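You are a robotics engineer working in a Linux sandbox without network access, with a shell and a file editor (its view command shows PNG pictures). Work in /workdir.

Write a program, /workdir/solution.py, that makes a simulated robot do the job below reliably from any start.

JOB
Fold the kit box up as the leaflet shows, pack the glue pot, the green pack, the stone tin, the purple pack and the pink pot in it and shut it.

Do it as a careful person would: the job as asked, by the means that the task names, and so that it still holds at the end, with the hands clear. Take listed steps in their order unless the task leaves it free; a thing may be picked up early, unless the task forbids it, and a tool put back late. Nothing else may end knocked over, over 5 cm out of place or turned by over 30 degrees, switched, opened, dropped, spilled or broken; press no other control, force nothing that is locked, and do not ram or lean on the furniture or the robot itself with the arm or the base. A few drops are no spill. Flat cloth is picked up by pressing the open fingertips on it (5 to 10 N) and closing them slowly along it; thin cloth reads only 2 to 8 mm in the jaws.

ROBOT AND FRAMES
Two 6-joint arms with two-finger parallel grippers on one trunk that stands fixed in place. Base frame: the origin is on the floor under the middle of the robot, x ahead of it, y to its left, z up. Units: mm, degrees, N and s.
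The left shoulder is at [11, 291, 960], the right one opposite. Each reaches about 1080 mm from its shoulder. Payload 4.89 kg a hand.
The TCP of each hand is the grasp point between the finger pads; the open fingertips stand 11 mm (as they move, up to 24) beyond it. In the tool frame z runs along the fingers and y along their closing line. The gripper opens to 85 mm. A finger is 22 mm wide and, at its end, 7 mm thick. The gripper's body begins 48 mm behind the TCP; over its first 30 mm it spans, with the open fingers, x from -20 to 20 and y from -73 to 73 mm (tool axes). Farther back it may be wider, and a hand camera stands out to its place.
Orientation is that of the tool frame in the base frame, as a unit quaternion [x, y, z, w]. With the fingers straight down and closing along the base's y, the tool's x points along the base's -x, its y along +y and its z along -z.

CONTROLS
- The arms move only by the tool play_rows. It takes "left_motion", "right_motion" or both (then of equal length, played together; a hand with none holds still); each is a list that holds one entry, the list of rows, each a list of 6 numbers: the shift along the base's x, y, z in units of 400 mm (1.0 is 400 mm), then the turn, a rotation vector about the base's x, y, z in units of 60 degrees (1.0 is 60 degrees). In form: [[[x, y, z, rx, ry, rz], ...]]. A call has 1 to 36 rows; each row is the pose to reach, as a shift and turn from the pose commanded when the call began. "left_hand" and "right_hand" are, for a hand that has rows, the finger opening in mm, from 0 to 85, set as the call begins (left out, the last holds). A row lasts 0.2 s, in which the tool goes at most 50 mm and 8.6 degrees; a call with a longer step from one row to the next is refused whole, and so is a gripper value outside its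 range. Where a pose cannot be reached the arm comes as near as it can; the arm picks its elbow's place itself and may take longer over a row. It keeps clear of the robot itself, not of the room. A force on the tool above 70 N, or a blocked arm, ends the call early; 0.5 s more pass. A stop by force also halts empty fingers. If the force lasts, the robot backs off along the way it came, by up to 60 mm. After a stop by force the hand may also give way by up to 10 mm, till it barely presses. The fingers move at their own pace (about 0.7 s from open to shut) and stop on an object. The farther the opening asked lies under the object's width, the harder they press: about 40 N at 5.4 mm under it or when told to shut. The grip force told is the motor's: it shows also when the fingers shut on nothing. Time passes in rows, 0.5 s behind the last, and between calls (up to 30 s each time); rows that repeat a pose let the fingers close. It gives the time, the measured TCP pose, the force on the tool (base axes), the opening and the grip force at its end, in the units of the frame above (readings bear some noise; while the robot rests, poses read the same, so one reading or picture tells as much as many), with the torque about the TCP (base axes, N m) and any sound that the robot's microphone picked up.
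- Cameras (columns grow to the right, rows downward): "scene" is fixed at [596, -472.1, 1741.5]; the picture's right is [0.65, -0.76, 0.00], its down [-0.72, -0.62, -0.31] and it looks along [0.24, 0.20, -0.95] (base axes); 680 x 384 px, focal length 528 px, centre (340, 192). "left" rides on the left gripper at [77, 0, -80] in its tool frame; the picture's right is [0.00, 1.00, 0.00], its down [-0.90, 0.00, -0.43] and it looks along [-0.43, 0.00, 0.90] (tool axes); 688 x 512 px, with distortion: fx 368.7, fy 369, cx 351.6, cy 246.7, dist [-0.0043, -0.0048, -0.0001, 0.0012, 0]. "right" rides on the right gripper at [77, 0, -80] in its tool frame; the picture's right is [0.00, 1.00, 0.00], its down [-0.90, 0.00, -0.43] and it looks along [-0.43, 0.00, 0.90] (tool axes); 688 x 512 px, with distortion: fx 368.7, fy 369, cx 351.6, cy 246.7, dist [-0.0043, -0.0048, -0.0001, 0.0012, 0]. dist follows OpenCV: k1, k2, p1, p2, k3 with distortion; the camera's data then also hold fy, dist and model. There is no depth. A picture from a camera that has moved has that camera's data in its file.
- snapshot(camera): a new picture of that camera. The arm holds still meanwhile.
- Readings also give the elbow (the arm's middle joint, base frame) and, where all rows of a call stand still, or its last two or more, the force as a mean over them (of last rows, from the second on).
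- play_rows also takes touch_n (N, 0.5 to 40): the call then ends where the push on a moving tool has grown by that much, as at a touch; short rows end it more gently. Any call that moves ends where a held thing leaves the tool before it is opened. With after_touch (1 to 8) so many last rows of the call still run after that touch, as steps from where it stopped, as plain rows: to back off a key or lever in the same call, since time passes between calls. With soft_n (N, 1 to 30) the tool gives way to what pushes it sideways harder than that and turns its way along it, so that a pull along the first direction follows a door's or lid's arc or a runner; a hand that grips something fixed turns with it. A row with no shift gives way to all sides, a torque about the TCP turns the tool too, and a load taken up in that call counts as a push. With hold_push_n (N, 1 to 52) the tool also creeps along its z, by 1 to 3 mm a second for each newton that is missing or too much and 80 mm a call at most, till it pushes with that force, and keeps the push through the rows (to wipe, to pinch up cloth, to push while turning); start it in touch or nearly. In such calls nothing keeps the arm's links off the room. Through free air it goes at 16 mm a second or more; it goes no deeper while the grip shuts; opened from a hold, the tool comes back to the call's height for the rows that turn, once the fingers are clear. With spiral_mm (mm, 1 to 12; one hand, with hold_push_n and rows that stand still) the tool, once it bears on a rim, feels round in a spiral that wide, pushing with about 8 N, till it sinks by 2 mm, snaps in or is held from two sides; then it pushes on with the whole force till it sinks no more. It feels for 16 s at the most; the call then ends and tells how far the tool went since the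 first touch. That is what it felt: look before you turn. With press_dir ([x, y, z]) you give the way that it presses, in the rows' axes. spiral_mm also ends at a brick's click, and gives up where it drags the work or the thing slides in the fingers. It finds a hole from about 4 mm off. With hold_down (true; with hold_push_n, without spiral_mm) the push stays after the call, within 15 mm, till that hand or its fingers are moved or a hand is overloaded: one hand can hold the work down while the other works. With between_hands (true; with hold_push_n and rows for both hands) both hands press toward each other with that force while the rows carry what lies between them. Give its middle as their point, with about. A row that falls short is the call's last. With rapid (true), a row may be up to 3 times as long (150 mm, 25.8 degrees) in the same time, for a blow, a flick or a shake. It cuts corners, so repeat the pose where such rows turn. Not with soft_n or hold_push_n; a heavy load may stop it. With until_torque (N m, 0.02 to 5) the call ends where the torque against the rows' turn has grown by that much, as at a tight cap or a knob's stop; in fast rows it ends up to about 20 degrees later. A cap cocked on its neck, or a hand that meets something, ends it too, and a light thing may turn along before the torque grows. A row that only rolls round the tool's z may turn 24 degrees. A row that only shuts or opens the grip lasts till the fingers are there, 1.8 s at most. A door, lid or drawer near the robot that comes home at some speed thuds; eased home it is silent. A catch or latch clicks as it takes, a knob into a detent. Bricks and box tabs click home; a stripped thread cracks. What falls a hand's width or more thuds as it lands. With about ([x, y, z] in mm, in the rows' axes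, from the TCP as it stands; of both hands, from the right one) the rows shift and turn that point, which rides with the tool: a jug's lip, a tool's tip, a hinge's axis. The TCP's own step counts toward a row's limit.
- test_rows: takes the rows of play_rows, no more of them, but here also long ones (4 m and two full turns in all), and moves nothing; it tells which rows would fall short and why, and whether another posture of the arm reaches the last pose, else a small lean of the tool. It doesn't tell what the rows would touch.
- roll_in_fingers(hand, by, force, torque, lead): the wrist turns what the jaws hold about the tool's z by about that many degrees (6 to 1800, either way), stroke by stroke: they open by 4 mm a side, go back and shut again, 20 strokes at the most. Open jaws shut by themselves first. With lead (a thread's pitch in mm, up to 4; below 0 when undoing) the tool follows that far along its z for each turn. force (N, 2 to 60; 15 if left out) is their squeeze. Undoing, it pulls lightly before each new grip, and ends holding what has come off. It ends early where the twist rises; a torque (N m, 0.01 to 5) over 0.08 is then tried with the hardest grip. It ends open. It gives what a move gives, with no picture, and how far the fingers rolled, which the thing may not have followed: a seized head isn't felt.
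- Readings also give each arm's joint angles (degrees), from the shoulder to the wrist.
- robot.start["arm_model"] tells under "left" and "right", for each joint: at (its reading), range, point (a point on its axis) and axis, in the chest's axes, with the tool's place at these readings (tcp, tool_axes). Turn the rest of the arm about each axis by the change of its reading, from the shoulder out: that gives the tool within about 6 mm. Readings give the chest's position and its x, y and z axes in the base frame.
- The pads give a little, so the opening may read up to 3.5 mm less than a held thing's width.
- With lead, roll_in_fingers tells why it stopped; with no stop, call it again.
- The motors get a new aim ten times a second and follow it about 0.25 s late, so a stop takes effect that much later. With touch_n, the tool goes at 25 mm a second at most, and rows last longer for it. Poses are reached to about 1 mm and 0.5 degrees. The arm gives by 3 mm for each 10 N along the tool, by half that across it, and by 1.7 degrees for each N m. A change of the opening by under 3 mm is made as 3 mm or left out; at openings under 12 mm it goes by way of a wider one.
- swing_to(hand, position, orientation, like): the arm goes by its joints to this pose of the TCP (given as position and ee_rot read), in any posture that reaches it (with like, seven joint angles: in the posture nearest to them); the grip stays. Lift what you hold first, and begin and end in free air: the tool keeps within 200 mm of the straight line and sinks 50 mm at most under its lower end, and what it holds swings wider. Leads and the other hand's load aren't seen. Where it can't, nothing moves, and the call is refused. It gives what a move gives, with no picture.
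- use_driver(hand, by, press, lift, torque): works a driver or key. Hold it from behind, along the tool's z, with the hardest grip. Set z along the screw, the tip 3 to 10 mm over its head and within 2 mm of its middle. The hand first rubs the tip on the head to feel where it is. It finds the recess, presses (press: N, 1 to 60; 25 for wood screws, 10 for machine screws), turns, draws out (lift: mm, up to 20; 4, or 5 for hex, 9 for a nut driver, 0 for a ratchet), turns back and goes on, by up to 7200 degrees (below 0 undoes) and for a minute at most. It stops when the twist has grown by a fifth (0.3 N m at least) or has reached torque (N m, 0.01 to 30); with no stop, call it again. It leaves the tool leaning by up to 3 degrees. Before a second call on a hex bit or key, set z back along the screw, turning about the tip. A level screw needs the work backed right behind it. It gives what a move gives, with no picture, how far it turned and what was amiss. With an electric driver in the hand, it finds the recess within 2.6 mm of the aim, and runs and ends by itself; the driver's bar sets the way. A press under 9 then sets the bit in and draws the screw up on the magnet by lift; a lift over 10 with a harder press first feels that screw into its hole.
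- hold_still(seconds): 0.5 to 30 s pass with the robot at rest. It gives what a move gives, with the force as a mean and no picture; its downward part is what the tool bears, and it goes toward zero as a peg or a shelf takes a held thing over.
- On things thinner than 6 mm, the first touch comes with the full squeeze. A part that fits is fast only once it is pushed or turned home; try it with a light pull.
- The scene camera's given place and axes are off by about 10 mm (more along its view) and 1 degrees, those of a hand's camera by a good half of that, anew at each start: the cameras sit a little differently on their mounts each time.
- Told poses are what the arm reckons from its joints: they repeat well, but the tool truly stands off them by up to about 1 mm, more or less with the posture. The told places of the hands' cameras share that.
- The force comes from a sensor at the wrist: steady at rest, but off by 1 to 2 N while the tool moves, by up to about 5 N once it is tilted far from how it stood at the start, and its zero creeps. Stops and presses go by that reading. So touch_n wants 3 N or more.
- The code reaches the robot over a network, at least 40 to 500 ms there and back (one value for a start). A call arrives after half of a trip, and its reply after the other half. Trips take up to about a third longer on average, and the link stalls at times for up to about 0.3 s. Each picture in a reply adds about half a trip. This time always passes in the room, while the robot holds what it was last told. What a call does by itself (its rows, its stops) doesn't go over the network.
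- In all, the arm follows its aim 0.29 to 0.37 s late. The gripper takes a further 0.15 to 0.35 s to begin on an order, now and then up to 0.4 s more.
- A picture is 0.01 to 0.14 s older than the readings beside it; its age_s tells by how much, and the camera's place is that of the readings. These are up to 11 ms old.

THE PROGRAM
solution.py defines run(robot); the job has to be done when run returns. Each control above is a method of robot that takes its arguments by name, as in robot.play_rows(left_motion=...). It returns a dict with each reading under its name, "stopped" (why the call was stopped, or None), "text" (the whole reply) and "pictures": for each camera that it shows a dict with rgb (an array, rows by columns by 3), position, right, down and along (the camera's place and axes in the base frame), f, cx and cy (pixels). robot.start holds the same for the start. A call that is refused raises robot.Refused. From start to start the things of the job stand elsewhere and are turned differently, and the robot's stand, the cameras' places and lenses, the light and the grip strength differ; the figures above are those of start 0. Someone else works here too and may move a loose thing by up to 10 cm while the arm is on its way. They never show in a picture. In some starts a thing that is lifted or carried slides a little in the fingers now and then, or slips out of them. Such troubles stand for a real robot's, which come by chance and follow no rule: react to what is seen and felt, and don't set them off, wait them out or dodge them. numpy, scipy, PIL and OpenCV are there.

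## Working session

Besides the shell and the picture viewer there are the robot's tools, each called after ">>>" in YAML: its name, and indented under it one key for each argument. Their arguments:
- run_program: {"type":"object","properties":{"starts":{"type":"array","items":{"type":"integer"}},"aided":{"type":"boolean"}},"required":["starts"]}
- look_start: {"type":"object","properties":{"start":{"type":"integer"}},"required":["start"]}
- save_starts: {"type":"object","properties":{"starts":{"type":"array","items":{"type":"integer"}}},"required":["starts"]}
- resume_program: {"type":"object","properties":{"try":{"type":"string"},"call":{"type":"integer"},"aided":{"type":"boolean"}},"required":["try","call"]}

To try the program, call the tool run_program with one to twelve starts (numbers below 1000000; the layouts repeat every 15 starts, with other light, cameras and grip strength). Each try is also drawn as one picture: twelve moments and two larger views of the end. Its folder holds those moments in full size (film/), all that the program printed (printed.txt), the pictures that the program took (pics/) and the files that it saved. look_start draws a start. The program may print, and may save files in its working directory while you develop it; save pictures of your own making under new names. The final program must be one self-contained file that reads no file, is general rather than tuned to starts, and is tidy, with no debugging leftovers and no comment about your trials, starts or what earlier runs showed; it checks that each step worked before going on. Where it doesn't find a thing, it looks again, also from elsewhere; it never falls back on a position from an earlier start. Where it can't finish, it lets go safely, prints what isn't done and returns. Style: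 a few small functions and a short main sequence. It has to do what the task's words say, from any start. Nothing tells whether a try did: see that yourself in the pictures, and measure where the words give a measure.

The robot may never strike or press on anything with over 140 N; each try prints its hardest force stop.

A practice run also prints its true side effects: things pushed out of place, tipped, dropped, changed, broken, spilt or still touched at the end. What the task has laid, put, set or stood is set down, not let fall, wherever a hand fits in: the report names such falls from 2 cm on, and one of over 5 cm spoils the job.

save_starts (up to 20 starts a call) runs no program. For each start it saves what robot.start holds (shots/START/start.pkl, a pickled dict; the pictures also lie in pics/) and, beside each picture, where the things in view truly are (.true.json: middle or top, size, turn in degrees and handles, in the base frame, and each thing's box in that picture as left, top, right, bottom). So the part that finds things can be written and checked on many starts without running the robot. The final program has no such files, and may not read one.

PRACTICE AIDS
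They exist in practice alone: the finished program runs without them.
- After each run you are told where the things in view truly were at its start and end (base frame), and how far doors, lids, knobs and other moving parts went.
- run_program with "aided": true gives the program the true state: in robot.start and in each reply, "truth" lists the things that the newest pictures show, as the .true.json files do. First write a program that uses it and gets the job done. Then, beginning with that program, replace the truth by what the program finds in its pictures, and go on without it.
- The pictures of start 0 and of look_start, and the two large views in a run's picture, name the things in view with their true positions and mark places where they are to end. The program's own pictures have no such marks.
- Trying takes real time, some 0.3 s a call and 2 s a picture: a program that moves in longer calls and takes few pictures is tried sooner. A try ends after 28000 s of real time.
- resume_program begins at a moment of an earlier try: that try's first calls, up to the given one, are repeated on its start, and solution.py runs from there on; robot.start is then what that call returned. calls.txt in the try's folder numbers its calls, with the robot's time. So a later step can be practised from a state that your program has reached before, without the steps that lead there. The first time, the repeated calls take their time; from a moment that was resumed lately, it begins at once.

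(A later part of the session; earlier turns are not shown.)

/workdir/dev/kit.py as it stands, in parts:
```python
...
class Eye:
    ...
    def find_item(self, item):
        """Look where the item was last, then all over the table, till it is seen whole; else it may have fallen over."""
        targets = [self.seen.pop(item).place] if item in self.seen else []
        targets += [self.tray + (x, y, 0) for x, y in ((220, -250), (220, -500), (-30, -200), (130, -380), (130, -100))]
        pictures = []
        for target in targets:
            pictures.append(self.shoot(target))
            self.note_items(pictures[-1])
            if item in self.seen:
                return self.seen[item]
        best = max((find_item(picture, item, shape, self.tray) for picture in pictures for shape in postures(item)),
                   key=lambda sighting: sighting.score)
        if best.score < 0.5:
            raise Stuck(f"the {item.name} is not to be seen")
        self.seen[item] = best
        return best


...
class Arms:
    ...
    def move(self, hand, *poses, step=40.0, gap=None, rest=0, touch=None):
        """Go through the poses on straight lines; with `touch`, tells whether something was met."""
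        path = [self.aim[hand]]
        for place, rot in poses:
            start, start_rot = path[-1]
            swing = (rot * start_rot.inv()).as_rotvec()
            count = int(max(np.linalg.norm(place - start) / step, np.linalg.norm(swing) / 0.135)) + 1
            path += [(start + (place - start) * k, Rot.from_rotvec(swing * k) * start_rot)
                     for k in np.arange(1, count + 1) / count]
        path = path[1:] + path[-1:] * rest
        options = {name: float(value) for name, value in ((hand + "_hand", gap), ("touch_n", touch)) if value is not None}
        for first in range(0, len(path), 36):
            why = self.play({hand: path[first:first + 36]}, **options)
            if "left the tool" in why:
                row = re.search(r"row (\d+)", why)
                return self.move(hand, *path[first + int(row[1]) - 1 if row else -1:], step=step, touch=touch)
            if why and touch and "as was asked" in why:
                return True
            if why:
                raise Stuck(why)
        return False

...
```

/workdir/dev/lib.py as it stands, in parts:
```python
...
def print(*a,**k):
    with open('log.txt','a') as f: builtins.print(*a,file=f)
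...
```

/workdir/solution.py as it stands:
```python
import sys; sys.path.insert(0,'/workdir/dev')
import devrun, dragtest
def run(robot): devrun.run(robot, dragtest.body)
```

```bash
cd /workdir; sed -n 720,1100p dev/kit.py
```

```text
    return np.vstack([hand, wrist_joints("right", pose)]), np.array([0] * len(hand) + [45, 45, 63])


def footprint(place, yaw, shape):
    """The corners and the middles of the sides of the rectangle that a thing takes up."""
    points = grid((-1, 0, 1), (-1, 0, 1), 0).reshape(-1, 3) * shape[:3] / 2
    return place + turn("z", 0 if shape.round else yaw).apply(points)


def beyond_walls(local):
    """How far points of the box's frame lie outside its walls; below 0 inside."""
    return np.max(abs(local[..., :2]) - (86, 77), axis=-1)


def in_lids_way(local):
    """How far points of the box's frame reach into the room that the lid's wings and flap need."""
    return np.max(abs(local[..., :2] + (0, 4)) - (76, 72))


class Packer:
    """The right hand's work on the things, by what the eye has seen."""

    def __init__(self, arms, eye):
        self.arms, self.eye = arms, eye
        self.box_stands = False
        self.left_at = {}

    def is_in_box(self, place):
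        return self.box_stands and beyond_walls(self.eye.box.local(place)) < 0

    def lets_lid_shut(self, item):
        return in_lids_way(self.eye.box.local(footprint(*self.eye.seen[item][1:]))) < 3

    def is_left_as_it_was(self, item):
        return span(self.eye.seen[item].place - self.left_at.get(item, np.inf)) < 8

    def others(self, item):
        return [sighting for other, sighting in self.eye.seen.items() if other is not item]

    def room(self, item, place, points, radii):
        """How far the balls keep from the other things, the open lid and, on the side of `place`, the box's walls."""
        local = self.eye.box.local(points)
        x, y, z = local.T
        gaps = [z - radii + 8]
        if self.box_stands:
            gaps.append(np.maximum(beyond_walls(local) * (-1 if self.is_in_box(place) else 1), z - 54) - radii)
            gaps.append(np.max([abs(x) - 86, abs(y + 187) - 68, z - np.minimum(164, -0.73 * y)], axis=0) - radii)
        for _, middle, yaw, shape in self.others(item):
            sides = abs(turn("z", -yaw).apply(points - middle)[:, :2]) - np.array(shape[:2]) / 2
            beside = span(points - middle) - shape.length / 2 if shape.round else sides.max(1)
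            gaps.append(np.maximum(beside, z - shape.height - 6) - radii)
        return np.min(gaps)

    def cost(self, item, place, grip):
        """Low for an upright grip within reach and with room round it, endless with the wrist at the room's wall."""
        points, radii = hand_balls(place, grip)
        if points[-3, 1] < self.eye.tray[1] + WALL + 190:
            return np.inf
        crowding = max(0, 8 - self.room(item, place, points, radii))
        strain = max(0, 6 + overreach("right", grip_pose(place, grip)))
        return grip.lean + abs(grip.heading) / 20 + 2 * abs(grip.askew) + 4 * crowding + 12 * strain

    def plan(self, item, *goals):
        """The best grip here and at the goals; a pack may have to be taken askew, a lying pot is taken low."""
        _, place, yaw, shape = self.eye.seen[item]
        if shape.round:
            ways = [(heading, shape.width, 0) for heading in range(-140, 141, 10)]
        else:
            ways = [(yaw + 90 * quarter + askew, (shape.width, shape.length)[quarter % 2], askew)
                    for quarter in range(-2, 3) for askew in range(-30, 31, 10)]
        height = 8 if item.round and not shape.round else max(5, shape.height - 17)
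        grips = [Grip(heading, lean, width, height, askew) for heading, width, askew in ways if abs(heading) <= 140
                 for lean in range(0, 46, 3)]
        cost, grip = min((max(self.cost(item, at, grip) for at in (place, *goals)), grip) for grip in grips)
        if cost == np.inf:
            raise Stuck(f"the {item.name} is out of reach")
        return grip

    def table_spot(self, item):
        """A place on the table that is clear of the box's way and of the other things, and easy to reach."""
        spots = (self.eye.tray + grid(np.arange(175, 290, 5), np.arange(WALL + 205, -140, 5), 0)).reshape(-1, 3)
        costs = span(spots - self.eye.seen[item].place) / 10 + np.maximum(0, span(spots - SHOULDERS["right"]) - 890)
        costs += 20 * np.maximum(0, 185 - self.eye.box.local(spots)[:, 0])
        for other in self.others(item):
            costs += 20 * np.maximum(0, 72 - span(spots - other.place))
        return spots[costs.argmin()]

    def box_spot(self, item, grip):
        """The item's place in the box and the hand's heading there: its own or, if that is taken, the best one left."""
        box, (_, _, yaw, shape) = self.eye.box, self.eye.seen[item]

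        def cost(spot, heading):
            goal, there = box.point(spot), grip._replace(heading=box.yaw + heading + grip.askew)
            points = footprint(goal, yaw + there.heading - grip.heading, shape)
            crowding = max(0, 3 - self.room(item, goal, points, 0)) + 2 * max(0, in_lids_way(box.local(points)))
            change = span(spot - item.spot) / 3 + 10 * (heading != item.heading)
            return change + 12 * crowding + self.cost(item, goal, there)

        spots = [*grid(np.arange(-60, 61, 6), np.arange(-54, 55, 6), 2).reshape(-1, 3), np.array(item.spot)]
        spot, heading = min(product(spots, (-90, 0, 90)), key=lambda choice: cost(*choice))
        return spot, box.yaw + heading + grip.askew

    def check_hold(self):
        if not self.arms.holds("right"):
            raise Stuck("it is not in the fingers")

    def grasp(self, item, grip):
        place, rot = grip_pose(self.eye.seen[item].place, grip)
        back = rot.apply([0, 0, -1])
        self.arms.move("right", (place + 90 * back, rot), (place + 45 * back, rot),
                       gap=min(85, grip.width + 18 + abs(grip.askew) / 3))
        if self.arms.move("right", (place, rot), step=5, rest=1, touch=8):
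            raise Stuck("something is in the fingers' way")
        for gap in np.arange(grip.width - 4, 12, -4):
            self.arms.grip("right", gap)
            if self.arms.holds("right"):
                break
        self.check_hold()

    def release(self):
        self.arms.grip("right", self.arms.gap("right") + 12)
        self.arms.shift("right", 20 * UP + self.arms.aim["right"][1].apply([0, 0, -50]), step=12)

    def draw_nearer(self, item, grip):
        """Draw a far item over the table; if its middle is out of reach, by its near side."""
        self.grasp(item, grip)
        self.arms.shift("right", UP - 40 * unit(grip.heading), step=5, touch=8)
        self.release()

    def draw_from_wall(self, item):
        """Draw an item that the fingers cannot get round toward the middle of the box, with their tips on its top."""
        box, (_, place, _, shape) = self.eye.box, self.eye.seen[item]
        top = np.clip(box.local(place), (-68, -58, 0), (68, 54, 0)) + UP * shape.height
        self.arms.move("right", box.pose(top + HIGH, attitude(0)), box.pose(top + 15 * UP, attitude(0)), gap=0)
        self.arms.shift("right", -30 * UP, step=3, touch=3)
        self.arms.press("right", 5, box.rot.apply(top * (-1, -1, 0)) * 30 / span(top))
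        self.arms.let_up("right")

    def lower(self, by):
        """Go down till the thing in the fingers stands; tells whether that was as low as it should be."""
        floor = self.arms.aim["right"][0][2] - by
        self.arms.shift("right", -(by + 3) * UP, step=5, touch=6)
        return self.arms.pose("right")[0][2] < floor + SAG + 2

    def carry(self, item, grip, route):
        """Take the item by the route's places and headings and set it down; bring it back if that place is taken."""
        self.grasp(item, grip)
        place, rot = self.arms.aim["right"]
        lift = [(place + 30 * UP, rot), (place + 30 * UP + rot.apply([0, 0, -22]), rot)]
        way, end = [grip_pose(at, grip._replace(heading=heading)) for at, heading in route], route[-1][0]
        for poses, step in ((lift, 10), (way, 25)):
            self.arms.move("right", *poses, step=step)
            self.check_hold()
        if not self.lower(end[2] - self.eye.table):
            self.arms.move("right", *reversed(lift + way), step=25)
            raise Stuck("its place is taken")
        self.check_hold()
        self.release()
        self.eye.seen[item] = self.eye.seen[item]._replace(place=np.array([*end[:2], self.eye.table]))

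    def put_aside(self, item):
        spot = self.table_spot(item)
        grip = self.plan(item, spot)
        if overreach("right", grip_pose(self.eye.seen[item].place, grip)) > 0:
            return self.draw_nearer(item, grip)
        self.carry(item, grip, [(spot + LOW, grip.heading + grip.askew)])

    def put_in(self, item):
        """Take the item round the open lid into the box; an awkward one is first moved or turned.

        One that has slipped into the box is set down anew or, if the fingers cannot get at it, cleared of the walls.
        """
        box, place, grip = self.eye.box, self.eye.seen[item].place, self.plan(item)
        x, y, _ = box.local(place)
        if self.is_in_box(place):
            is_hemmed_in = self.is_left_as_it_was(item) or self.room(item, place, *hand_balls(place, grip)) < 1
            self.left_at[item] = place
            if is_hemmed_in:
                return self.draw_from_wall(item) if beyond_walls(box.local(place)) > -40 else None
        elif grip.lean > 18 and x > 170:
            return self.draw_nearer(item, grip)
        elif grip.askew and x > 86:
            return self.put_aside(item)
        spot, heading = self.box_spot(item, grip)
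        goal, ways = box.point(spot), [place + HIGH]
        if y < -95:
            clear = 100 - box.local(hand_balls(box.origin, grip)[0][:-3])[:, 0].min()
            ways = [box.point((max(x, clear), y, 0)) + LOW, box.point((clear, -95, 0)) + LOW]
        entry = box.point((135, spot[1], 0)) if x > 86 or y < -95 else (place + goal) / 2
        self.carry(item, grip, [(way, grip.heading) for way in ways]
                   + [(entry + HIGH, (grip.heading + heading) / 2), (goal + HIGH, heading)])
        self.left_at[item] = goal


# ---------------------------------------------------------------- the job

class Job:
    def __init__(self, robot):
        self.arms = Arms(robot)
        self.eye = Eye(self.arms)
        self.packer = Packer(self.arms, self.eye)
        self.task = "find the things"

    def withdraw(self):
        """Park the left hand and lift the right one off the box."""
        for hand in HANDS:
            self.arms.let_up(hand)
        self.arms.travel("left", (np.array([560, 290, self.eye.table + 220]), attitude(0)), self.eye.table + 130)
        self.arms.shift("right", UP * max(0, self.eye.table + 200 - self.arms.aim["right"][0][2]))

    def let_go(self):
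        """Set down what the right hand may hold, open both hands and lift them."""
        if self.arms.gap("right") > 14 and self.arms.holds("right"):
            self.packer.lower(90)
        for hand in HANDS:
            self.arms.let_up(hand)
            if self.arms.aim[hand][0][2] < self.eye.table + 190:
                self.arms.grip(hand, self.arms.gap(hand) + 16)
                self.arms.shift(hand, 20 * UP + self.arms.aim[hand][1].apply([0, 0, -50]), step=12)

    def achieve(self, task, step, done, tries=3):
        """Repeat a step till it is seen to have worked."""
        self.task = task
        for _ in range(tries):
            try:
                step()
            except Stuck as trouble:
                print(f"Trouble in the step '{task}': {trouble}")
                self.let_go()
            self.withdraw()
            if done():
                return print("Done:", task)
        raise Stuck("it did not work in several goes")

    def find_box(self, edges):
        """Hands for the box as it now stands, with the right one out of the left one's way."""
        self.eye.find_box(edges)
        self.arms.move("right", (self.eye.tray + (0, WALL + 230, 230), attitude(0)))
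        return Folder(self.arms, self.eye.box)

    def settle(self, edges, place, slack=7, front=20):
        """Find the box and, if it is to stand at a place and is off by more than `slack`, slide it there."""
        hands = self.find_box(edges)
        for _ in range(0 if place is None else 3):
            goal = self.eye.tray + place
            if span(goal - hands.box.origin) < slack and abs(hands.box.yaw) < slack / 2.5:
                break
            hands.slide(goal, front)
            self.eye.box = Frame(*goal, 0)
            self.withdraw()
            hands = self.find_box(edges)
        return hands

    def fold(self, task, edges, place, step, *bare, **how):
        """Do a fold, after which there is to be no card at the points `bare`."""
        self.achieve(task, lambda: step(self.settle(edges, place, slack=18)), lambda: self.eye.is_bare(*bare, **how))

    def put_aside_unless(self, item, is_fine):
        def done():
            return is_fine(self.eye.find_item(item).place)

        if not done():
            self.achieve(f"move the {item.name} to a better place", lambda: self.packer.put_aside(item), done, 5)

    def prepare(self):
        """Find everything, draw the blank to where both hands reach it, and the things to where the right one does."""
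        def is_clear(place):
            return place[0] > self.eye.tray[0] + 162

        self.withdraw()
        self.eye.survey()
        self.withdraw()
        for item in ITEMS:
            if item not in self.eye.seen or not is_clear(self.eye.seen[item].place):
                self.put_aside_unless(item, is_clear)
        self.settle(LID, FOLD_PLACE, front=165)
        for item in ITEMS:
            self.put_aside_unless(item, lambda place: is_clear(place) and self.packer.plan(item).lean <= 12)

    def fold_tub(self):
        def fold(task, step, *bare):
            self.fold(task, LID, FOLD_PLACE, step, *bare)

        ear_places = (-108, -101, -94, -87, 87, 94, 101, 108)
        fold("raise the far side", lambda hands: hands.side(1), (120, 0, 0))
        fold("raise the near side", lambda hands: hands.side(-1), (-120, 0, 0))
        fold("fold the back ears in", Folder.back_ears, *[(x, -112, 30) for x in ear_places])
        fold("fold the front ears in", Folder.front_ears, *[(x, 112, 30) for x in ear_places])
        fold("crease the inner wall", lambda hands: hands.front_panel(137, 53, 150), (0, 172, 0))
        fold("raise the front wall", lambda hands: hands.front_panel(80.5, 59.5, 88), (0, 134, 0))
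        fold("lock the front wall", Folder.lock_front, (0, 97, 0))

    def fold_lid(self):
        def fold(task, step, *bare):
            self.fold(task, TUB, PACK_PLACE, step, *bare)

        self.settle(LID, PACK_PLACE)
        fold("fold the lid's flap", Folder.lid_flap, (0, -322, 0))
        fold("fold the far wing", lambda hands: hands.wing(1), (112, -225, 0))
        fold("fold the near wing", lambda hands: hands.wing(-1), (-112, -225, 0))
        fold("raise the back wall", Folder.back_wall, (0, -285, 0))
        self.packer.box_stands = True

    def pack(self, item):
        def is_packed():
            self.eye.find_box(TUB)
            self.eye.find_item(item)
            return self.packer.is_left_as_it_was(item) and self.packer.lets_lid_shut(item)

        if not is_packed():
            self.achieve(f"pack the {item.name}", lambda: self.packer.put_in(item), is_packed, 7)

    def shut(self):
        self.fold("shut the lid", TUB, None, Folder.shut, *[(84, y, 65) for y in (55, -20, -75, -130)], lean=28)


def run(robot):
    job = Job(robot)
    try:
        job.prepare()
        job.fold_tub()
        job.fold_lid()
        for item in ITEMS:
            job.pack(item)
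        job.shut()
    except (Stuck, robot.Refused) as trouble:
        print(f"Not done: {job.task} ({trouble}), and all that follows it.")
        try:
            job.let_go()
            job.withdraw()
        except (Stuck, robot.Refused) as trouble:
            print("The hands could not be drawn back:", trouble)
```

```bash
cd /workdir; awk 'length > 120 {print FILENAME": "FNR": "length}' dev/kit.py; python3 -m pyflakes dev/kit.py 2>&1 | head; ls runs | tail -5
```

```text
dev/kit.py: 359: 121
dev/kit.py: 428: 122
python3.13: No module named pyflakes
043_start77
043_start78
043_start79
044_start76
045_start76
```

```bash
cd /workdir; python3 - <<'E'
p='dev/kit.py'
s=open(p).read()
a='''        targets += [self.tray + (x, y, 0) for x, y in ((220, -250), (220, -500), (-30, -200), (130, -380), (130, -100))]
'''
b='''        targets += [self.tray + (x, y, 0)
                    for x, y in ((220, -250), (220, -500), (-30, -200), (130, -380), (130, -100))]
'''
assert a in s
s=s.replace(a,b)
a='''        options = {name: float(value) for name, value in ((hand + "_hand", gap), ("touch_n", touch)) if value is not None}
'''
b='''        options = {name: float(value) for name, value in ((hand + "_hand", gap), ("touch_n", touch))
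                   if value is not None}
'''
assert a in s
s=s.replace(a,b)
a='''        """Look where the item was last, then all over the table, till it is seen whole; else it may have fallen over."""'''
b='''        """Look where the item was last, then all over the table, till it is seen whole; else it may have toppled."""'''
assert a in s
s=s.replace(a,b)
open(p,'w').write(s)
E
awk 'length > 120 {print FILENAME": "FNR": "length}' dev/kit.py
cd dev; python3 dry.py 0 1 7f 2>&1 | tail -8; cd ..; cp dev/kit.py dev/kit_v6.py; cp dev/kit.py solution.py; python3 -c "
import ast,sys
src=open('solution.py').read()
t=ast.parse(src)
names=[n.name for n in ast.walk(t) if isinstance(n,(ast.FunctionDef,ast.ClassDef))]
import re
for n in set(names):
    if len(re.findall(r'\b'+n+r'\b',src))<2: print('unused',n)
for n in t.body:
    if isinstance(n,ast.Assign):
        for x in ast.walk(n.targets[0]):
            if isinstance(x,ast.Name) and len(re.findall(r'\b'+x.id+r'\b',src))<2: print('unused const',x.id)
"
```

```text
[[-55.0, 0.0], [-2.0, -1.0], [-4.0, -51.0], [50.0, 0.0], [-4.0, 46.0]]
0 344 []
[[-55.0, 0.0], [-2.0, -1.0], [-4.0, -51.0], [50.0, 0.0], [-4.0, 46.0]]
1 348 [(('move the pink pot to a better place', 'clampright'), -1)]
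[[-55.0, 0.0], [-2.0, -1.0], [-4.0, -51.0], [50.0, 0.0], [-6.0, 48.0]]
7 995 [(('fold the far wing', 'arms'), 14)]
unused run
```

>>> run_program:
  starts: [80,81,82,83,84,85,86,87,88,89,90,91]

```text
start 80: the program ran to its end; ended at 1331 s after 527 calls; force stops 0; side effects: none; picture: runs/046_start80/film.png
truly, at the start (base frame, mm): kit box middle [772.0, -244.0, 741.0], turned 175.0 degrees; glue pot middle [980.0, -159.0, 756.0], turned -105.0 degrees; kit box inside top [772.0, -245.0, 742.0], turned 175.0 degrees; green pack middle [974.0, -265.0, 750.0], turned -84.0 degrees; stone tin middle [1004.0, -399.0, 750.0], turned -106.0 degrees; purple pack middle [838.0, 7.0, 751.0], turned -62.0 degrees; pink pot middle [947.0, -470.0, 753.0], turned 86.0 degrees; brown tray middle [730.0, 153.0, 751.0], turned -90.0 degrees; kit box right front ear middle [671.0, -127.0, 741.0], turned to -0.0 degrees (shut 90.0, open 0.0); ring stand middle [757.0, 296.0, 763.0], turned 0.0 degrees; kit box right back ear middle [651.0, -339.0, 741.0], turned to 0.0 degrees (shut 90.0, open 0.0); kit box right lid wing middle [650.0, -446.0, 741.0], turned to 0.0 degrees (shut 90.0, open 0.0); kit box inner wall middle [788.0, -80.0, 741.0], turned to -0.0 degrees (shut 90.0, open 0.0); kit box right side middle [660.0, -233.0, 741.0], turned to -0.0 degrees (shut 90.0, open 0.0); kit box wall top middle [785.0, -108.0, 741.0], turned to -0.0 degrees (shut 90.0, open 0.0); kit box front wall middle [782.0, -137.0, 741.0], turned to -0.0 degrees (shut 90.0, open 0.0)
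truly, at the end (base frame, mm): kit box middle [704.0, -48.0, 741.0], turned -180.0 degrees; glue pot middle [650.0, -49.0, 759.0], turned -104.0 degrees; kit box inside top [704.0, -50.0, 742.0], turned -180.0 degrees; purple pack middle [754.0, -47.0, 753.0], turned -90.0 degrees; kit box lid middle [704.0, -54.0, 791.0], turned to 93.2 degrees (shut 90.0, open 0.0); kit box right lid wing middle [623.0, -52.0, 771.0], turned to 95.5 degrees (shut 90.0, open 0.0); kit box right back ear middle [647.0, -127.0, 768.0], turned to 89.5 degrees (shut 90.0, open 0.0); kit box right side middle [617.0, -49.0, 768.0], turned to 89.5 degrees (shut 90.0, open 0.0); kit box back wall middle [704.0, -129.0, 768.0], turned to 88.7 degrees (shut 90.0, open 0.0); kit box wall top middle [703.0, 30.0, 794.0], turned to 83.7 degrees (shut 90.0, open 0.0); kit box right front ear middle [646.0, 29.0, 768.0], turned to 89.6 degrees (shut 90.0, open 0.0); kit box left back ear middle [762.0, -126.0, 768.0], turned to 89.7 degrees (shut 90.0, open 0.0); kit box lid flap middle [703.0, 23.0, 767.0], turned to 86.8 degrees (shut 90.0, open 0.0); kit box inner wall middle [703.0, 26.0, 769.0], turned to 95.5 degrees (shut 90.0, open 0.0); kit box front wall middle [703.0, 33.0, 768.0], turned to 89.5 degrees (shut 90.0, open 0.0); kit box left side middle [790.0, -48.0, 768.0], turned to 89.5 degrees (shut 90.0, open 0.0)
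truly, parts that move: kit box right front ear turns from 90 (shut) to 0 (open) degrees: -0 at the start, -47.5 to 141.4 on the way, 89.6 at the end; kit box right back ear turns from 90 (shut) to 0 (open) degrees: 0 at the start, -47.4 to 144.5 on the way, 89.5 at the end; kit box right lid wing turns from 90 (shut) to 0 (open) degrees: 0 at the start, 0 to 161.5 on the way, 95.5 at the end; kit box inner wall turns from 90 (shut) to 0 (open) degrees: -0 at the start, -0 to 141 on the way, 95.5 at the end; kit box right side turns from 90 (shut) to 0 (open) degrees: -0 at the start, -0 to 152.7 on the way, 89.5 at the end; kit box wall top turns from 90 (shut) to 0 (open) degrees: -0 at the start, -0 to 84.6 on the way, 83.7 at the end; kit box front wall turns from 90 (shut) to 0 (open) degrees: -0 at the start, -0.1 to 90.5 on the way, 89.5 at the end; kit box left front ear turns from 90 (shut) to 0 (open) degrees: -0 at the start, -45.4 to 136.9 on the way, 89.6 at the end
Done: move the purple pack to a better place
Done: move the pink pot to a better place
Done: raise the far side
Done: raise the near side
Done: fold the back ears in
Done: fold the front ears in
Done: crease the inner wall
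Done: raise the front wall
Done: lock the front wall
Done: fold the lid's flap
Done: fold the far wing
Done: fold the near wing
Done: raise the back wall
Done: pack the glue pot
Done: pack the green pack
Done: pack the stone tin
Done: pack the purple pack
Done: pack the pink pot
Done: shut the lid

start 81: the program ran to its end; ended at 1148 s after 491 calls; force stops 0; side effects: none; picture: runs/046_start81/film.png
truly, at the start (base frame, mm): kit box middle [752.0, -202.0, 741.0], turned 164.0 degrees; glue pot middle [951.0, -87.0, 756.0], turned 11.0 degrees; kit box inside top [752.0, -203.0, 742.0], turned 164.0 degrees; green pack middle [952.0, -223.0, 750.0], turned -36.0 degrees; stone tin middle [917.0, -326.0, 750.0], turned -101.0 degrees; purple pack middle [1004.0, -362.0, 751.0], turned 66.0 degrees; pink pot middle [976.0, -464.0, 753.0], turned -27.0 degrees; brown tray middle [730.0, 153.0, 751.0], turned -90.0 degrees; kit box right front ear middle [673.0, -68.0, 741.0], turned to -0.0 degrees (shut 90.0, open 0.0); kit box right lid wing middle [595.0, -379.0, 741.0], turned to 0.0 degrees (shut 90.0, open 0.0); kit box right side middle [644.0, -171.0, 741.0], turned to -0.0 degrees (shut 90.0, open 0.0); kit box inner wall middle [797.0, -43.0, 741.0], turned to -0.0 degrees (shut 90.0, open 0.0); kit box wall top middle [789.0, -71.0, 741.0], turned to -0.0 degrees (shut 90.0, open 0.0); kit box right back ear middle [615.0, -273.0, 741.0], turned to 0.0 degrees (shut 90.0, open 0.0); kit box front wall middle [781.0, -99.0, 741.0], turned to -0.0 degrees (shut 90.0, open 0.0); ring stand middle [757.0, 296.0, 763.0], turned 0.0 degrees
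truly, at the end (base frame, mm): kit box middle [702.0, -49.0, 741.0], turned -180.0 degrees; glue pot middle [648.0, -51.0, 759.0], turned -8.0 degrees; kit box inside top [702.0, -50.0, 742.0], turned -180.0 degrees; stone tin middle [699.0, -100.0, 752.0], turned 169.0 degrees; pink pot middle [698.0, -5.0, 756.0], turned 63.0 degrees; kit box lid middle [702.0, -54.0, 792.0], turned to 92.9 degrees (shut 90.0, open 0.0); kit box right lid wing middle [622.0, -52.0, 771.0], turned to 96.0 degrees (shut 90.0, open 0.0); kit box right back ear middle [645.0, -127.0, 768.0], turned to 89.5 degrees (shut 90.0, open 0.0); kit box right side middle [616.0, -49.0, 768.0], turned to 89.4 degrees (shut 90.0, open 0.0); kit box back wall middle [703.0, -130.0, 768.0], turned to 88.7 degrees (shut 90.0, open 0.0); kit box wall top middle [702.0, 29.0, 794.0], turned to 82.7 degrees (shut 90.0, open 0.0); kit box right front ear middle [645.0, 29.0, 768.0], turned to 89.6 degrees (shut 90.0, open 0.0); kit box left back ear middle [761.0, -126.0, 768.0], turned to 89.5 degrees (shut 90.0, open 0.0); kit box lid flap middle [702.0, 22.0, 767.0], turned to 87.1 degrees (shut 90.0, open 0.0); kit box inner wall middle [702.0, 26.0, 769.0], turned to 96.4 degrees (shut 90.0, open 0.0); kit box front wall middle [702.0, 32.0, 768.0], turned to 89.5 degrees (shut 90.0, open 0.0)
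truly, parts that move: kit box right front ear turns from 90 (shut) to 0 (open) degrees: -0 at the start, -54.3 to 141 on the way, 89.6 at the end; kit box right lid wing turns from 90 (shut) to 0 (open) degrees: 0 at the start, 0 to 162.5 on the way, 96 at the end; kit box right side turns from 90 (shut) to 0 (open) degrees: -0 at the start, -0 to 154.5 on the way, 89.4 at the end; kit box inner wall turns from 90 (shut) to 0 (open) degrees: -0 at the start, -0 to 139.2 on the way, 96.4 at the end; kit box wall top turns from 90 (shut) to 0 (open) degrees: -0 at the start, -0.4 to 83.8 on the way, 82.7 at the end; kit box right back ear turns from 90 (shut) to 0 (open) degrees: 0 at the start, -54.2 to 143.4 on the way, 89.5 at the end; kit box front wall turns from 90 (shut) to 0 (open) degrees: -0 at the start, -0.1 to 90.5 on the way, 89.5 at the end; kit box lid flap turns from 90 (shut) to 0 (open) degrees: 0 at the start, 0 to 107.2 on the way, 87.1 at the end
Done: move the pink pot to a better place
Done: raise the far side
Done: raise the near side
Done: fold the back ears in
Done: fold the front ears in
Done: crease the inner wall
Done: raise the front wall
Done: lock the front wall
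Done: fold the lid's flap
Done: fold the far wing
Done: fold the near wing
Done: raise the back wall
Done: pack the glue pot
Done: pack the green pack
Done: pack the stone tin
Trouble in the step 'pack the purple pack': it is not in the fingers
Done: pack the purple pack
Done: pack the pink pot
Done: shut the lid

start 82: the program ran to its end; ended at 1164 s after 481 calls; force stops 0; side effects: none; picture: runs/046_start82/film.png
truly, at the start (base frame, mm): kit box middle [762.0, -203.0, 741.0], turned 178.0 degrees; glue pot middle [957.0, -94.0, 756.0], turned -161.0 degrees; kit box inside top [762.0, -204.0, 742.0], turned 178.0 degrees; green pack middle [986.0, -201.0, 750.0], turned -113.0 degrees; stone tin middle [951.0, -314.0, 750.0], turned 17.0 degrees; purple pack middle [934.0, -426.0, 751.0], turned 91.0 degrees; pink pot middle [998.0, -401.0, 753.0], turned -7.0 degrees; brown tray middle [730.0, 153.0, 751.0], turned -90.0 degrees; kit box right front ear middle [653.0, -92.0, 741.0], turned to -0.0 degrees (shut 90.0, open 0.0); kit box inner wall middle [767.0, -38.0, 741.0], turned to -0.0 degrees (shut 90.0, open 0.0); kit box wall top middle [766.0, -67.0, 741.0], turned to -0.0 degrees (shut 90.0, open 0.0); kit box right lid wing middle [652.0, -412.0, 741.0], turned to 0.0 degrees (shut 90.0, open 0.0); kit box right back ear middle [646.0, -306.0, 741.0], turned to 0.0 degrees (shut 90.0, open 0.0); kit box front wall middle [765.0, -96.0, 741.0], turned to -0.0 degrees (shut 90.0, open 0.0); ring stand middle [757.0, 296.0, 763.0], turned 0.0 degrees; kit box right side middle [649.0, -199.0, 741.0], turned to -0.0 degrees (shut 90.0, open 0.0)
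truly, at the end (base frame, mm): kit box middle [704.0, -51.0, 741.0], turned -178.0 degrees; glue pot middle [649.0, -51.0, 759.0], turned -159.0 degrees; kit box inside top [705.0, -52.0, 742.0], turned -178.0 degrees; stone tin middle [702.0, -101.0, 752.0], turned -77.0 degrees; pink pot middle [700.0, -4.0, 756.0], turned 95.0 degrees; kit box lid middle [705.0, -56.0, 791.0], turned to 93.2 degrees (shut 90.0, open 0.0); kit box right lid wing middle [625.0, -56.0, 771.0], turned to 96.4 degrees (shut 90.0, open 0.0); kit box right back ear middle [649.0, -130.0, 768.0], turned to 89.5 degrees (shut 90.0, open 0.0); kit box right side middle [618.0, -53.0, 768.0], turned to 89.5 degrees (shut 90.0, open 0.0); kit box back wall middle [707.0, -132.0, 768.0], turned to 88.8 degrees (shut 90.0, open 0.0); kit box wall top middle [702.0, 27.0, 794.0], turned to 84.6 degrees (shut 90.0, open 0.0); kit box right front ear middle [645.0, 25.0, 768.0], turned to 89.6 degrees (shut 90.0, open 0.0); kit box left back ear middle [765.0, -127.0, 768.0], turned to 89.5 degrees (shut 90.0, open 0.0); kit box inner wall middle [702.0, 24.0, 768.0], turned to 94.6 degrees (shut 90.0, open 0.0); kit box lid flap middle [702.0, 20.0, 766.0], turned to 86.8 degrees (shut 90.0, open 0.0); kit box front wall middle [702.0, 30.0, 768.0], turned to 89.5 degrees (shut 90.0, open 0.0)
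truly, parts that move: kit box right front ear turns from 90 (shut) to 0 (open) degrees: -0 at the start, -55.7 to 138.4 on the way, 89.6 at the end; kit box inner wall turns from 90 (shut) to 0 (open) degrees: -0 at the start, -0 to 139.6 on the way, 94.6 at the end; kit box wall top turns from 90 (shut) to 0 (open) degrees: -0 at the start, -0 to 86.1 on the way, 84.6 at the end; kit box right lid wing turns from 90 (shut) to 0 (open) degrees: 0 at the start, 0 to 162.9 on the way, 96.4 at the end; kit box right back ear turns from 90 (shut) to 0 (open) degrees: 0 at the start, -55.6 to 147.4 on the way, 89.5 at the end; kit box front wall turns from 90 (shut) to 0 (open) degrees: -0 at the start, -0.1 to 90.5 on the way, 89.5 at the end; kit box right side turns from 90 (shut) to 0 (open) degrees: -0 at the start, -0.1 to 154.9 on the way, 89.5 at the end; kit box lid turns from 90 (shut) to 0 (open) degrees: 0 at the start, -1.3 to 93.2 on the way, 93.2 at the end
Done: raise the far side
Done: raise the near side
Done: fold the back ears in
Done: fold the front ears in
Done: crease the inner wall
Done: raise the front wall
Done: lock the front wall
Done: fold the lid's flap
Done: fold the far wing
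Done: fold the near wing
Done: raise the back wall
Trouble in the step 'pack the glue pot': it is not in the fingers
Done: pack the glue pot
Done: pack the green pack
Trouble in the step 'pack the stone tin': it is not in the fingers
Done: pack the stone tin
Done: pack the purple pack
Done: pack the pink pot
Done: shut the lid

start 83: the program ran to its end; ended at 1384 s after 517 calls; force stops 0; side effects: none; picture: runs/046_start83/film.png
truly, at the start (base frame, mm): kit box middle [770.0, -181.0, 741.0], turned -179.0 degrees; glue pot middle [998.0, -252.0, 756.0], turned -6.0 degrees; kit box inside top [770.0, -183.0, 742.0], turned -179.0 degrees; green pack middle [976.0, -12.0, 750.0], turned -26.0 degrees; stone tin middle [972.0, -166.0, 750.0], turned -90.0 degrees; purple pack middle [991.0, -424.0, 751.0], turned -84.0 degrees; pink pot middle [924.0, -481.0, 753.0], turned 131.0 degrees; brown tray middle [730.0, 153.0, 751.0], turned -90.0 degrees; kit box right front ear middle [656.0, -77.0, 741.0], turned to -0.0 degrees (shut 90.0, open 0.0); kit box inner wall middle [767.0, -16.0, 741.0], turned to -0.0 degrees (shut 90.0, open 0.0); kit box wall top middle [767.0, -45.0, 741.0], turned to -0.0 degrees (shut 90.0, open 0.0); kit box front wall middle [768.0, -74.0, 741.0], turned to -0.0 degrees (shut 90.0, open 0.0); kit box right side middle [658.0, -184.0, 741.0], turned to -0.0 degrees (shut 90.0, open 0.0); ring stand middle [757.0, 296.0, 763.0], turned 0.0 degrees; kit box left front ear middle [880.0, -72.0, 741.0], turned to -0.0 degrees (shut 90.0, open 0.0); velvet middle [966.0, 172.0, 760.0], its own corners [[885.0, 180.0, 741.0], [944.0, 119.0, 740.0], [1021.0, 137.0, 762.0], [939.0, 241.0, 740.0]],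 21% lying open
truly, at the end (base frame, mm): kit box middle [703.0, -47.0, 741.0], turned -179.0 degrees; kit box inside top [703.0, -48.0, 742.0], turned -179.0 degrees; green pack middle [700.0, -48.0, 752.0], turned 1.0 degrees; purple pack middle [752.0, -46.0, 753.0], turned -89.0 degrees; kit box lid middle [703.0, -51.0, 792.0], turned to 91.9 degrees (shut 90.0, open 0.0); kit box right lid wing middle [623.0, -50.0, 771.0], turned to 95.6 degrees (shut 90.0, open 0.0); kit box right back ear middle [646.0, -126.0, 768.0], turned to 89.6 degrees (shut 90.0, open 0.0); kit box right side middle [616.0, -48.0, 768.0], turned to 89.4 degrees (shut 90.0, open 0.0); kit box back wall middle [704.0, -127.0, 768.0], turned to 89.6 degrees (shut 90.0, open 0.0); kit box wall top middle [701.0, 31.0, 794.0], turned to 83.6 degrees (shut 90.0, open 0.0); kit box right front ear middle [644.0, 30.0, 768.0], turned to 89.6 degrees (shut 90.0, open 0.0); kit box left back ear middle [762.0, -124.0, 768.0], turned to 89.6 degrees (shut 90.0, open 0.0); kit box lid flap middle [702.0, 25.0, 768.0], turned to 88.3 degrees (shut 90.0, open 0.0); kit box inner wall middle [701.0, 28.0, 769.0], turned to 95.5 degrees (shut 90.0, open 0.0); kit box front wall middle [701.0, 34.0, 768.0], turned to 89.5 degrees (shut 90.0, open 0.0); kit box left lid wing middle [782.0, -47.0, 771.0], turned to 97.5 degrees (shut 90.0, open 0.0)
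truly, parts that move: kit box right front ear turns from 90 (shut) to 0 (open) degrees: -0 at the start, -51.7 to 140.9 on the way, 89.6 at the end; kit box inner wall turns from 90 (shut) to 0 (open) degrees: -0 at the start, -0 to 140.9 on the way, 95.5 at the end; kit box wall top turns from 90 (shut) to 0 (open) degrees: -0 at the start, -0.3 to 84.9 on the way, 83.6 at the end; kit box front wall turns from 90 (shut) to 0 (open) degrees: -0 at the start, -0.1 to 90.5 on the way, 89.5 at the end; kit box right side turns from 90 (shut) to 0 (open) degrees: -0 at the start, -0.1 to 153.8 on the way, 89.4 at the end; kit box left front ear turns from 90 (shut) to 0 (open) degrees: -0 at the start, -38.8 to 138.5 on the way, 89.6 at the end; kit box right back ear turns from 90 (shut) to 0 (open) degrees: 0 at the start, -51.7 to 144.3 on the way, 89.6 at the end; kit box right lid wing turns from 90 (shut) to 0 (open) degrees: 0 at the start, 0 to 161 on the way, 95.6 at the end
Done: move the green pack to a better place
Done: move the purple pack to a better place
Done: move the pink pot to a better place
Done: raise the far side
Done: raise the near side
Done: fold the back ears in
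Done: fold the front ears in
Done: crease the inner wall
Done: raise the front wall
Done: lock the front wall
Done: fold the lid's flap
Done: fold the far wing
Done: fold the near wing
Done: raise the back wall
Done: pack the glue pot
Done: pack the green pack
Trouble in the step 'pack the stone tin': it is not in the fingers
Done: pack the stone tin
Done: pack the purple pack
Done: pack the pink pot
Done: shut the lid

start 84: the program ran to its end; ended at 1259 s after 467 calls; force stops 0; side effects: none; picture: runs/046_start84/film.png
truly, at the start (base frame, mm): kit box middle [743.0, -200.0, 741.0], turned -159.0 degrees; glue pot middle [953.0, -80.0, 756.0], turned 100.0 degrees; kit box inside top [743.0, -202.0, 742.0], turned -159.0 degrees; green pack middle [991.0, -169.0, 750.0], turned 55.0 degrees; stone tin middle [988.0, -246.0, 750.0], turned -73.0 degrees; purple pack middle [977.0, -320.0, 751.0], turned -82.0 degrees; pink pot middle [980.0, -442.0, 753.0], turned 96.0 degrees; kit box right side middle [638.0, -241.0, 741.0], turned to 0.0 degrees (shut 90.0, open 0.0); kit box right back ear middle [677.0, -340.0, 741.0], turned to 0.0 degrees (shut 90.0, open 0.0); kit box inner wall middle [683.0, -47.0, 741.0], turned to -0.0 degrees (shut 90.0, open 0.0); kit box wall top middle [693.0, -74.0, 741.0], turned to -0.0 degrees (shut 90.0, open 0.0); kit box right front ear middle [599.0, -142.0, 741.0], turned to -0.0 degrees (shut 90.0, open 0.0); kit box front wall middle [704.0, -101.0, 741.0], turned to -0.0 degrees (shut 90.0, open 0.0); brown tray middle [730.0, 153.0, 751.0], turned -90.0 degrees; kit box right lid wing middle [725.0, -436.0, 741.0], turned to 0.0 degrees (shut 90.0, open 0.0); kit box left front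 ear middle [809.0, -60.0, 741.0], turned to -0.0 degrees (shut 90.0, open 0.0)
truly, at the end (base frame, mm): kit box middle [702.0, -48.0, 741.0], turned -179.0 degrees; glue pot middle [647.0, -49.0, 759.0], turned 102.0 degrees; kit box inside top [702.0, -50.0, 742.0], turned -179.0 degrees; green pack middle [700.0, -50.0, 752.0], turned 91.0 degrees; pink pot middle [697.0, -2.0, 756.0], turned -124.0 degrees; kit box lid middle [702.0, -52.0, 791.0], turned to 91.9 degrees (shut 90.0, open 0.0); kit box right lid wing middle [622.0, -51.0, 771.0], turned to 95.4 degrees (shut 90.0, open 0.0); kit box right back ear middle [645.0, -127.0, 768.0], turned to 89.6 degrees (shut 90.0, open 0.0); kit box right side middle [615.0, -50.0, 768.0], turned to 89.4 degrees (shut 90.0, open 0.0); kit box back wall middle [703.0, -129.0, 768.0], turned to 90.0 degrees (shut 90.0, open 0.0); kit box wall top middle [701.0, 30.0, 794.0], turned to 83.0 degrees (shut 90.0, open 0.0); kit box right front ear middle [643.0, 29.0, 768.0], turned to 89.6 degrees (shut 90.0, open 0.0); kit box inner wall middle [701.0, 26.0, 769.0], turned to 96.2 degrees (shut 90.0, open 0.0); kit box lid flap middle [701.0, 24.0, 767.0], turned to 88.4 degrees (shut 90.0, open 0.0); kit box front wall middle [701.0, 33.0, 768.0], turned to 89.5 degrees (shut 90.0, open 0.0); kit box left lid wing middle [782.0, -48.0, 771.0], turned to 97.1 degrees (shut 90.0, open 0.0)
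truly, parts that move: kit box right side turns from 90 (shut) to 0 (open) degrees: 0 at the start, -0.1 to 152.5 on the way, 89.4 at the end; kit box right back ear turns from 90 (shut) to 0 (open) degrees: 0 at the start, -46.8 to 142.7 on the way, 89.6 at the end; kit box inner wall turns from 90 (shut) to 0 (open) degrees: -0 at the start, -0 to 141 on the way, 96.2 at the end; kit box wall top turns from 90 (shut) to 0 (open) degrees: -0 at the start, -0 to 83.3 on the way, 83 at the end; kit box right front ear turns from 90 (shut) to 0 (open) degrees: -0 at the start, -46.8 to 139.7 on the way, 89.6 at the end; kit box front wall turns from 90 (shut) to 0 (open) degrees: -0 at the start, -0 to 90.5 on the way, 89.5 at the end; kit box right lid wing turns from 90 (shut) to 0 (open) degrees: 0 at the start, 0 to 160.9 on the way, 95.4 at the end; kit box left front ear turns from 90 (shut) to 0 (open) degrees: -0 at the start, -42.1 to 139.4 on the way, 89.6 at the end
Done: move the green pack to a better place
Done: raise the far side
Done: raise the near side
Done: fold the back ears in
Done: fold the front ears in
Done: crease the inner wall
Done: raise the front wall
Done: lock the front wall
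Done: fold the lid's flap
Done: fold the far wing
Done: fold the near wing
Done: raise the back wall
Done: pack the glue pot
Done: pack the green pack
Done: pack the stone tin
Done: pack the purple pack
Done: pack the pink pot
Done: shut the lid

start 85: the program ran to its end; ended at 1520 s after 561 calls; force stops 1, the hardest at 70 N; side effects: none; picture: runs/046_start85/film.png
truly, at the start (base frame, mm): kit box middle [777.0, -263.0, 741.0], turned -158.0 degrees; glue pot middle [941.0, -4.0, 756.0], turned 103.0 degrees; kit box inside top [777.0, -264.0, 742.0], turned -158.0 degrees; green pack middle [992.0, -283.0, 750.0], turned 76.0 degrees; stone tin middle [821.0, -39.0, 750.0], turned -67.0 degrees; purple pack middle [975.0, -107.0, 751.0], turned 5.0 degrees; pink pot middle [1002.0, -207.0, 753.0], turned 132.0 degrees; kit box right side middle [672.0, -305.0, 741.0], turned to -0.0 degrees (shut 90.0, open 0.0); kit box right back ear middle [713.0, -403.0, 741.0], turned to 0.0 degrees (shut 90.0, open 0.0); brown tray middle [730.0, 153.0, 751.0], turned -90.0 degrees; kit box right front ear middle [633.0, -206.0, 741.0], turned to -0.0 degrees (shut 90.0, open 0.0); kit box right lid wing middle [762.0, -499.0, 741.0], turned to 0.0 degrees (shut 90.0, open 0.0); kit box back wall middle [817.0, -362.0, 741.0], turned to -0.0 degrees (shut 90.0, open 0.0); kit box inner wall middle [715.0, -110.0, 741.0], turned to -0.0 degrees (shut 90.0, open 0.0); kit box front wall middle [737.0, -163.0, 741.0], turned to -0.0 degrees (shut 90.0, open 0.0); kit box lid middle [855.0, -457.0, 741.0], turned to 0.0 degrees (shut 90.0, open 0.0)
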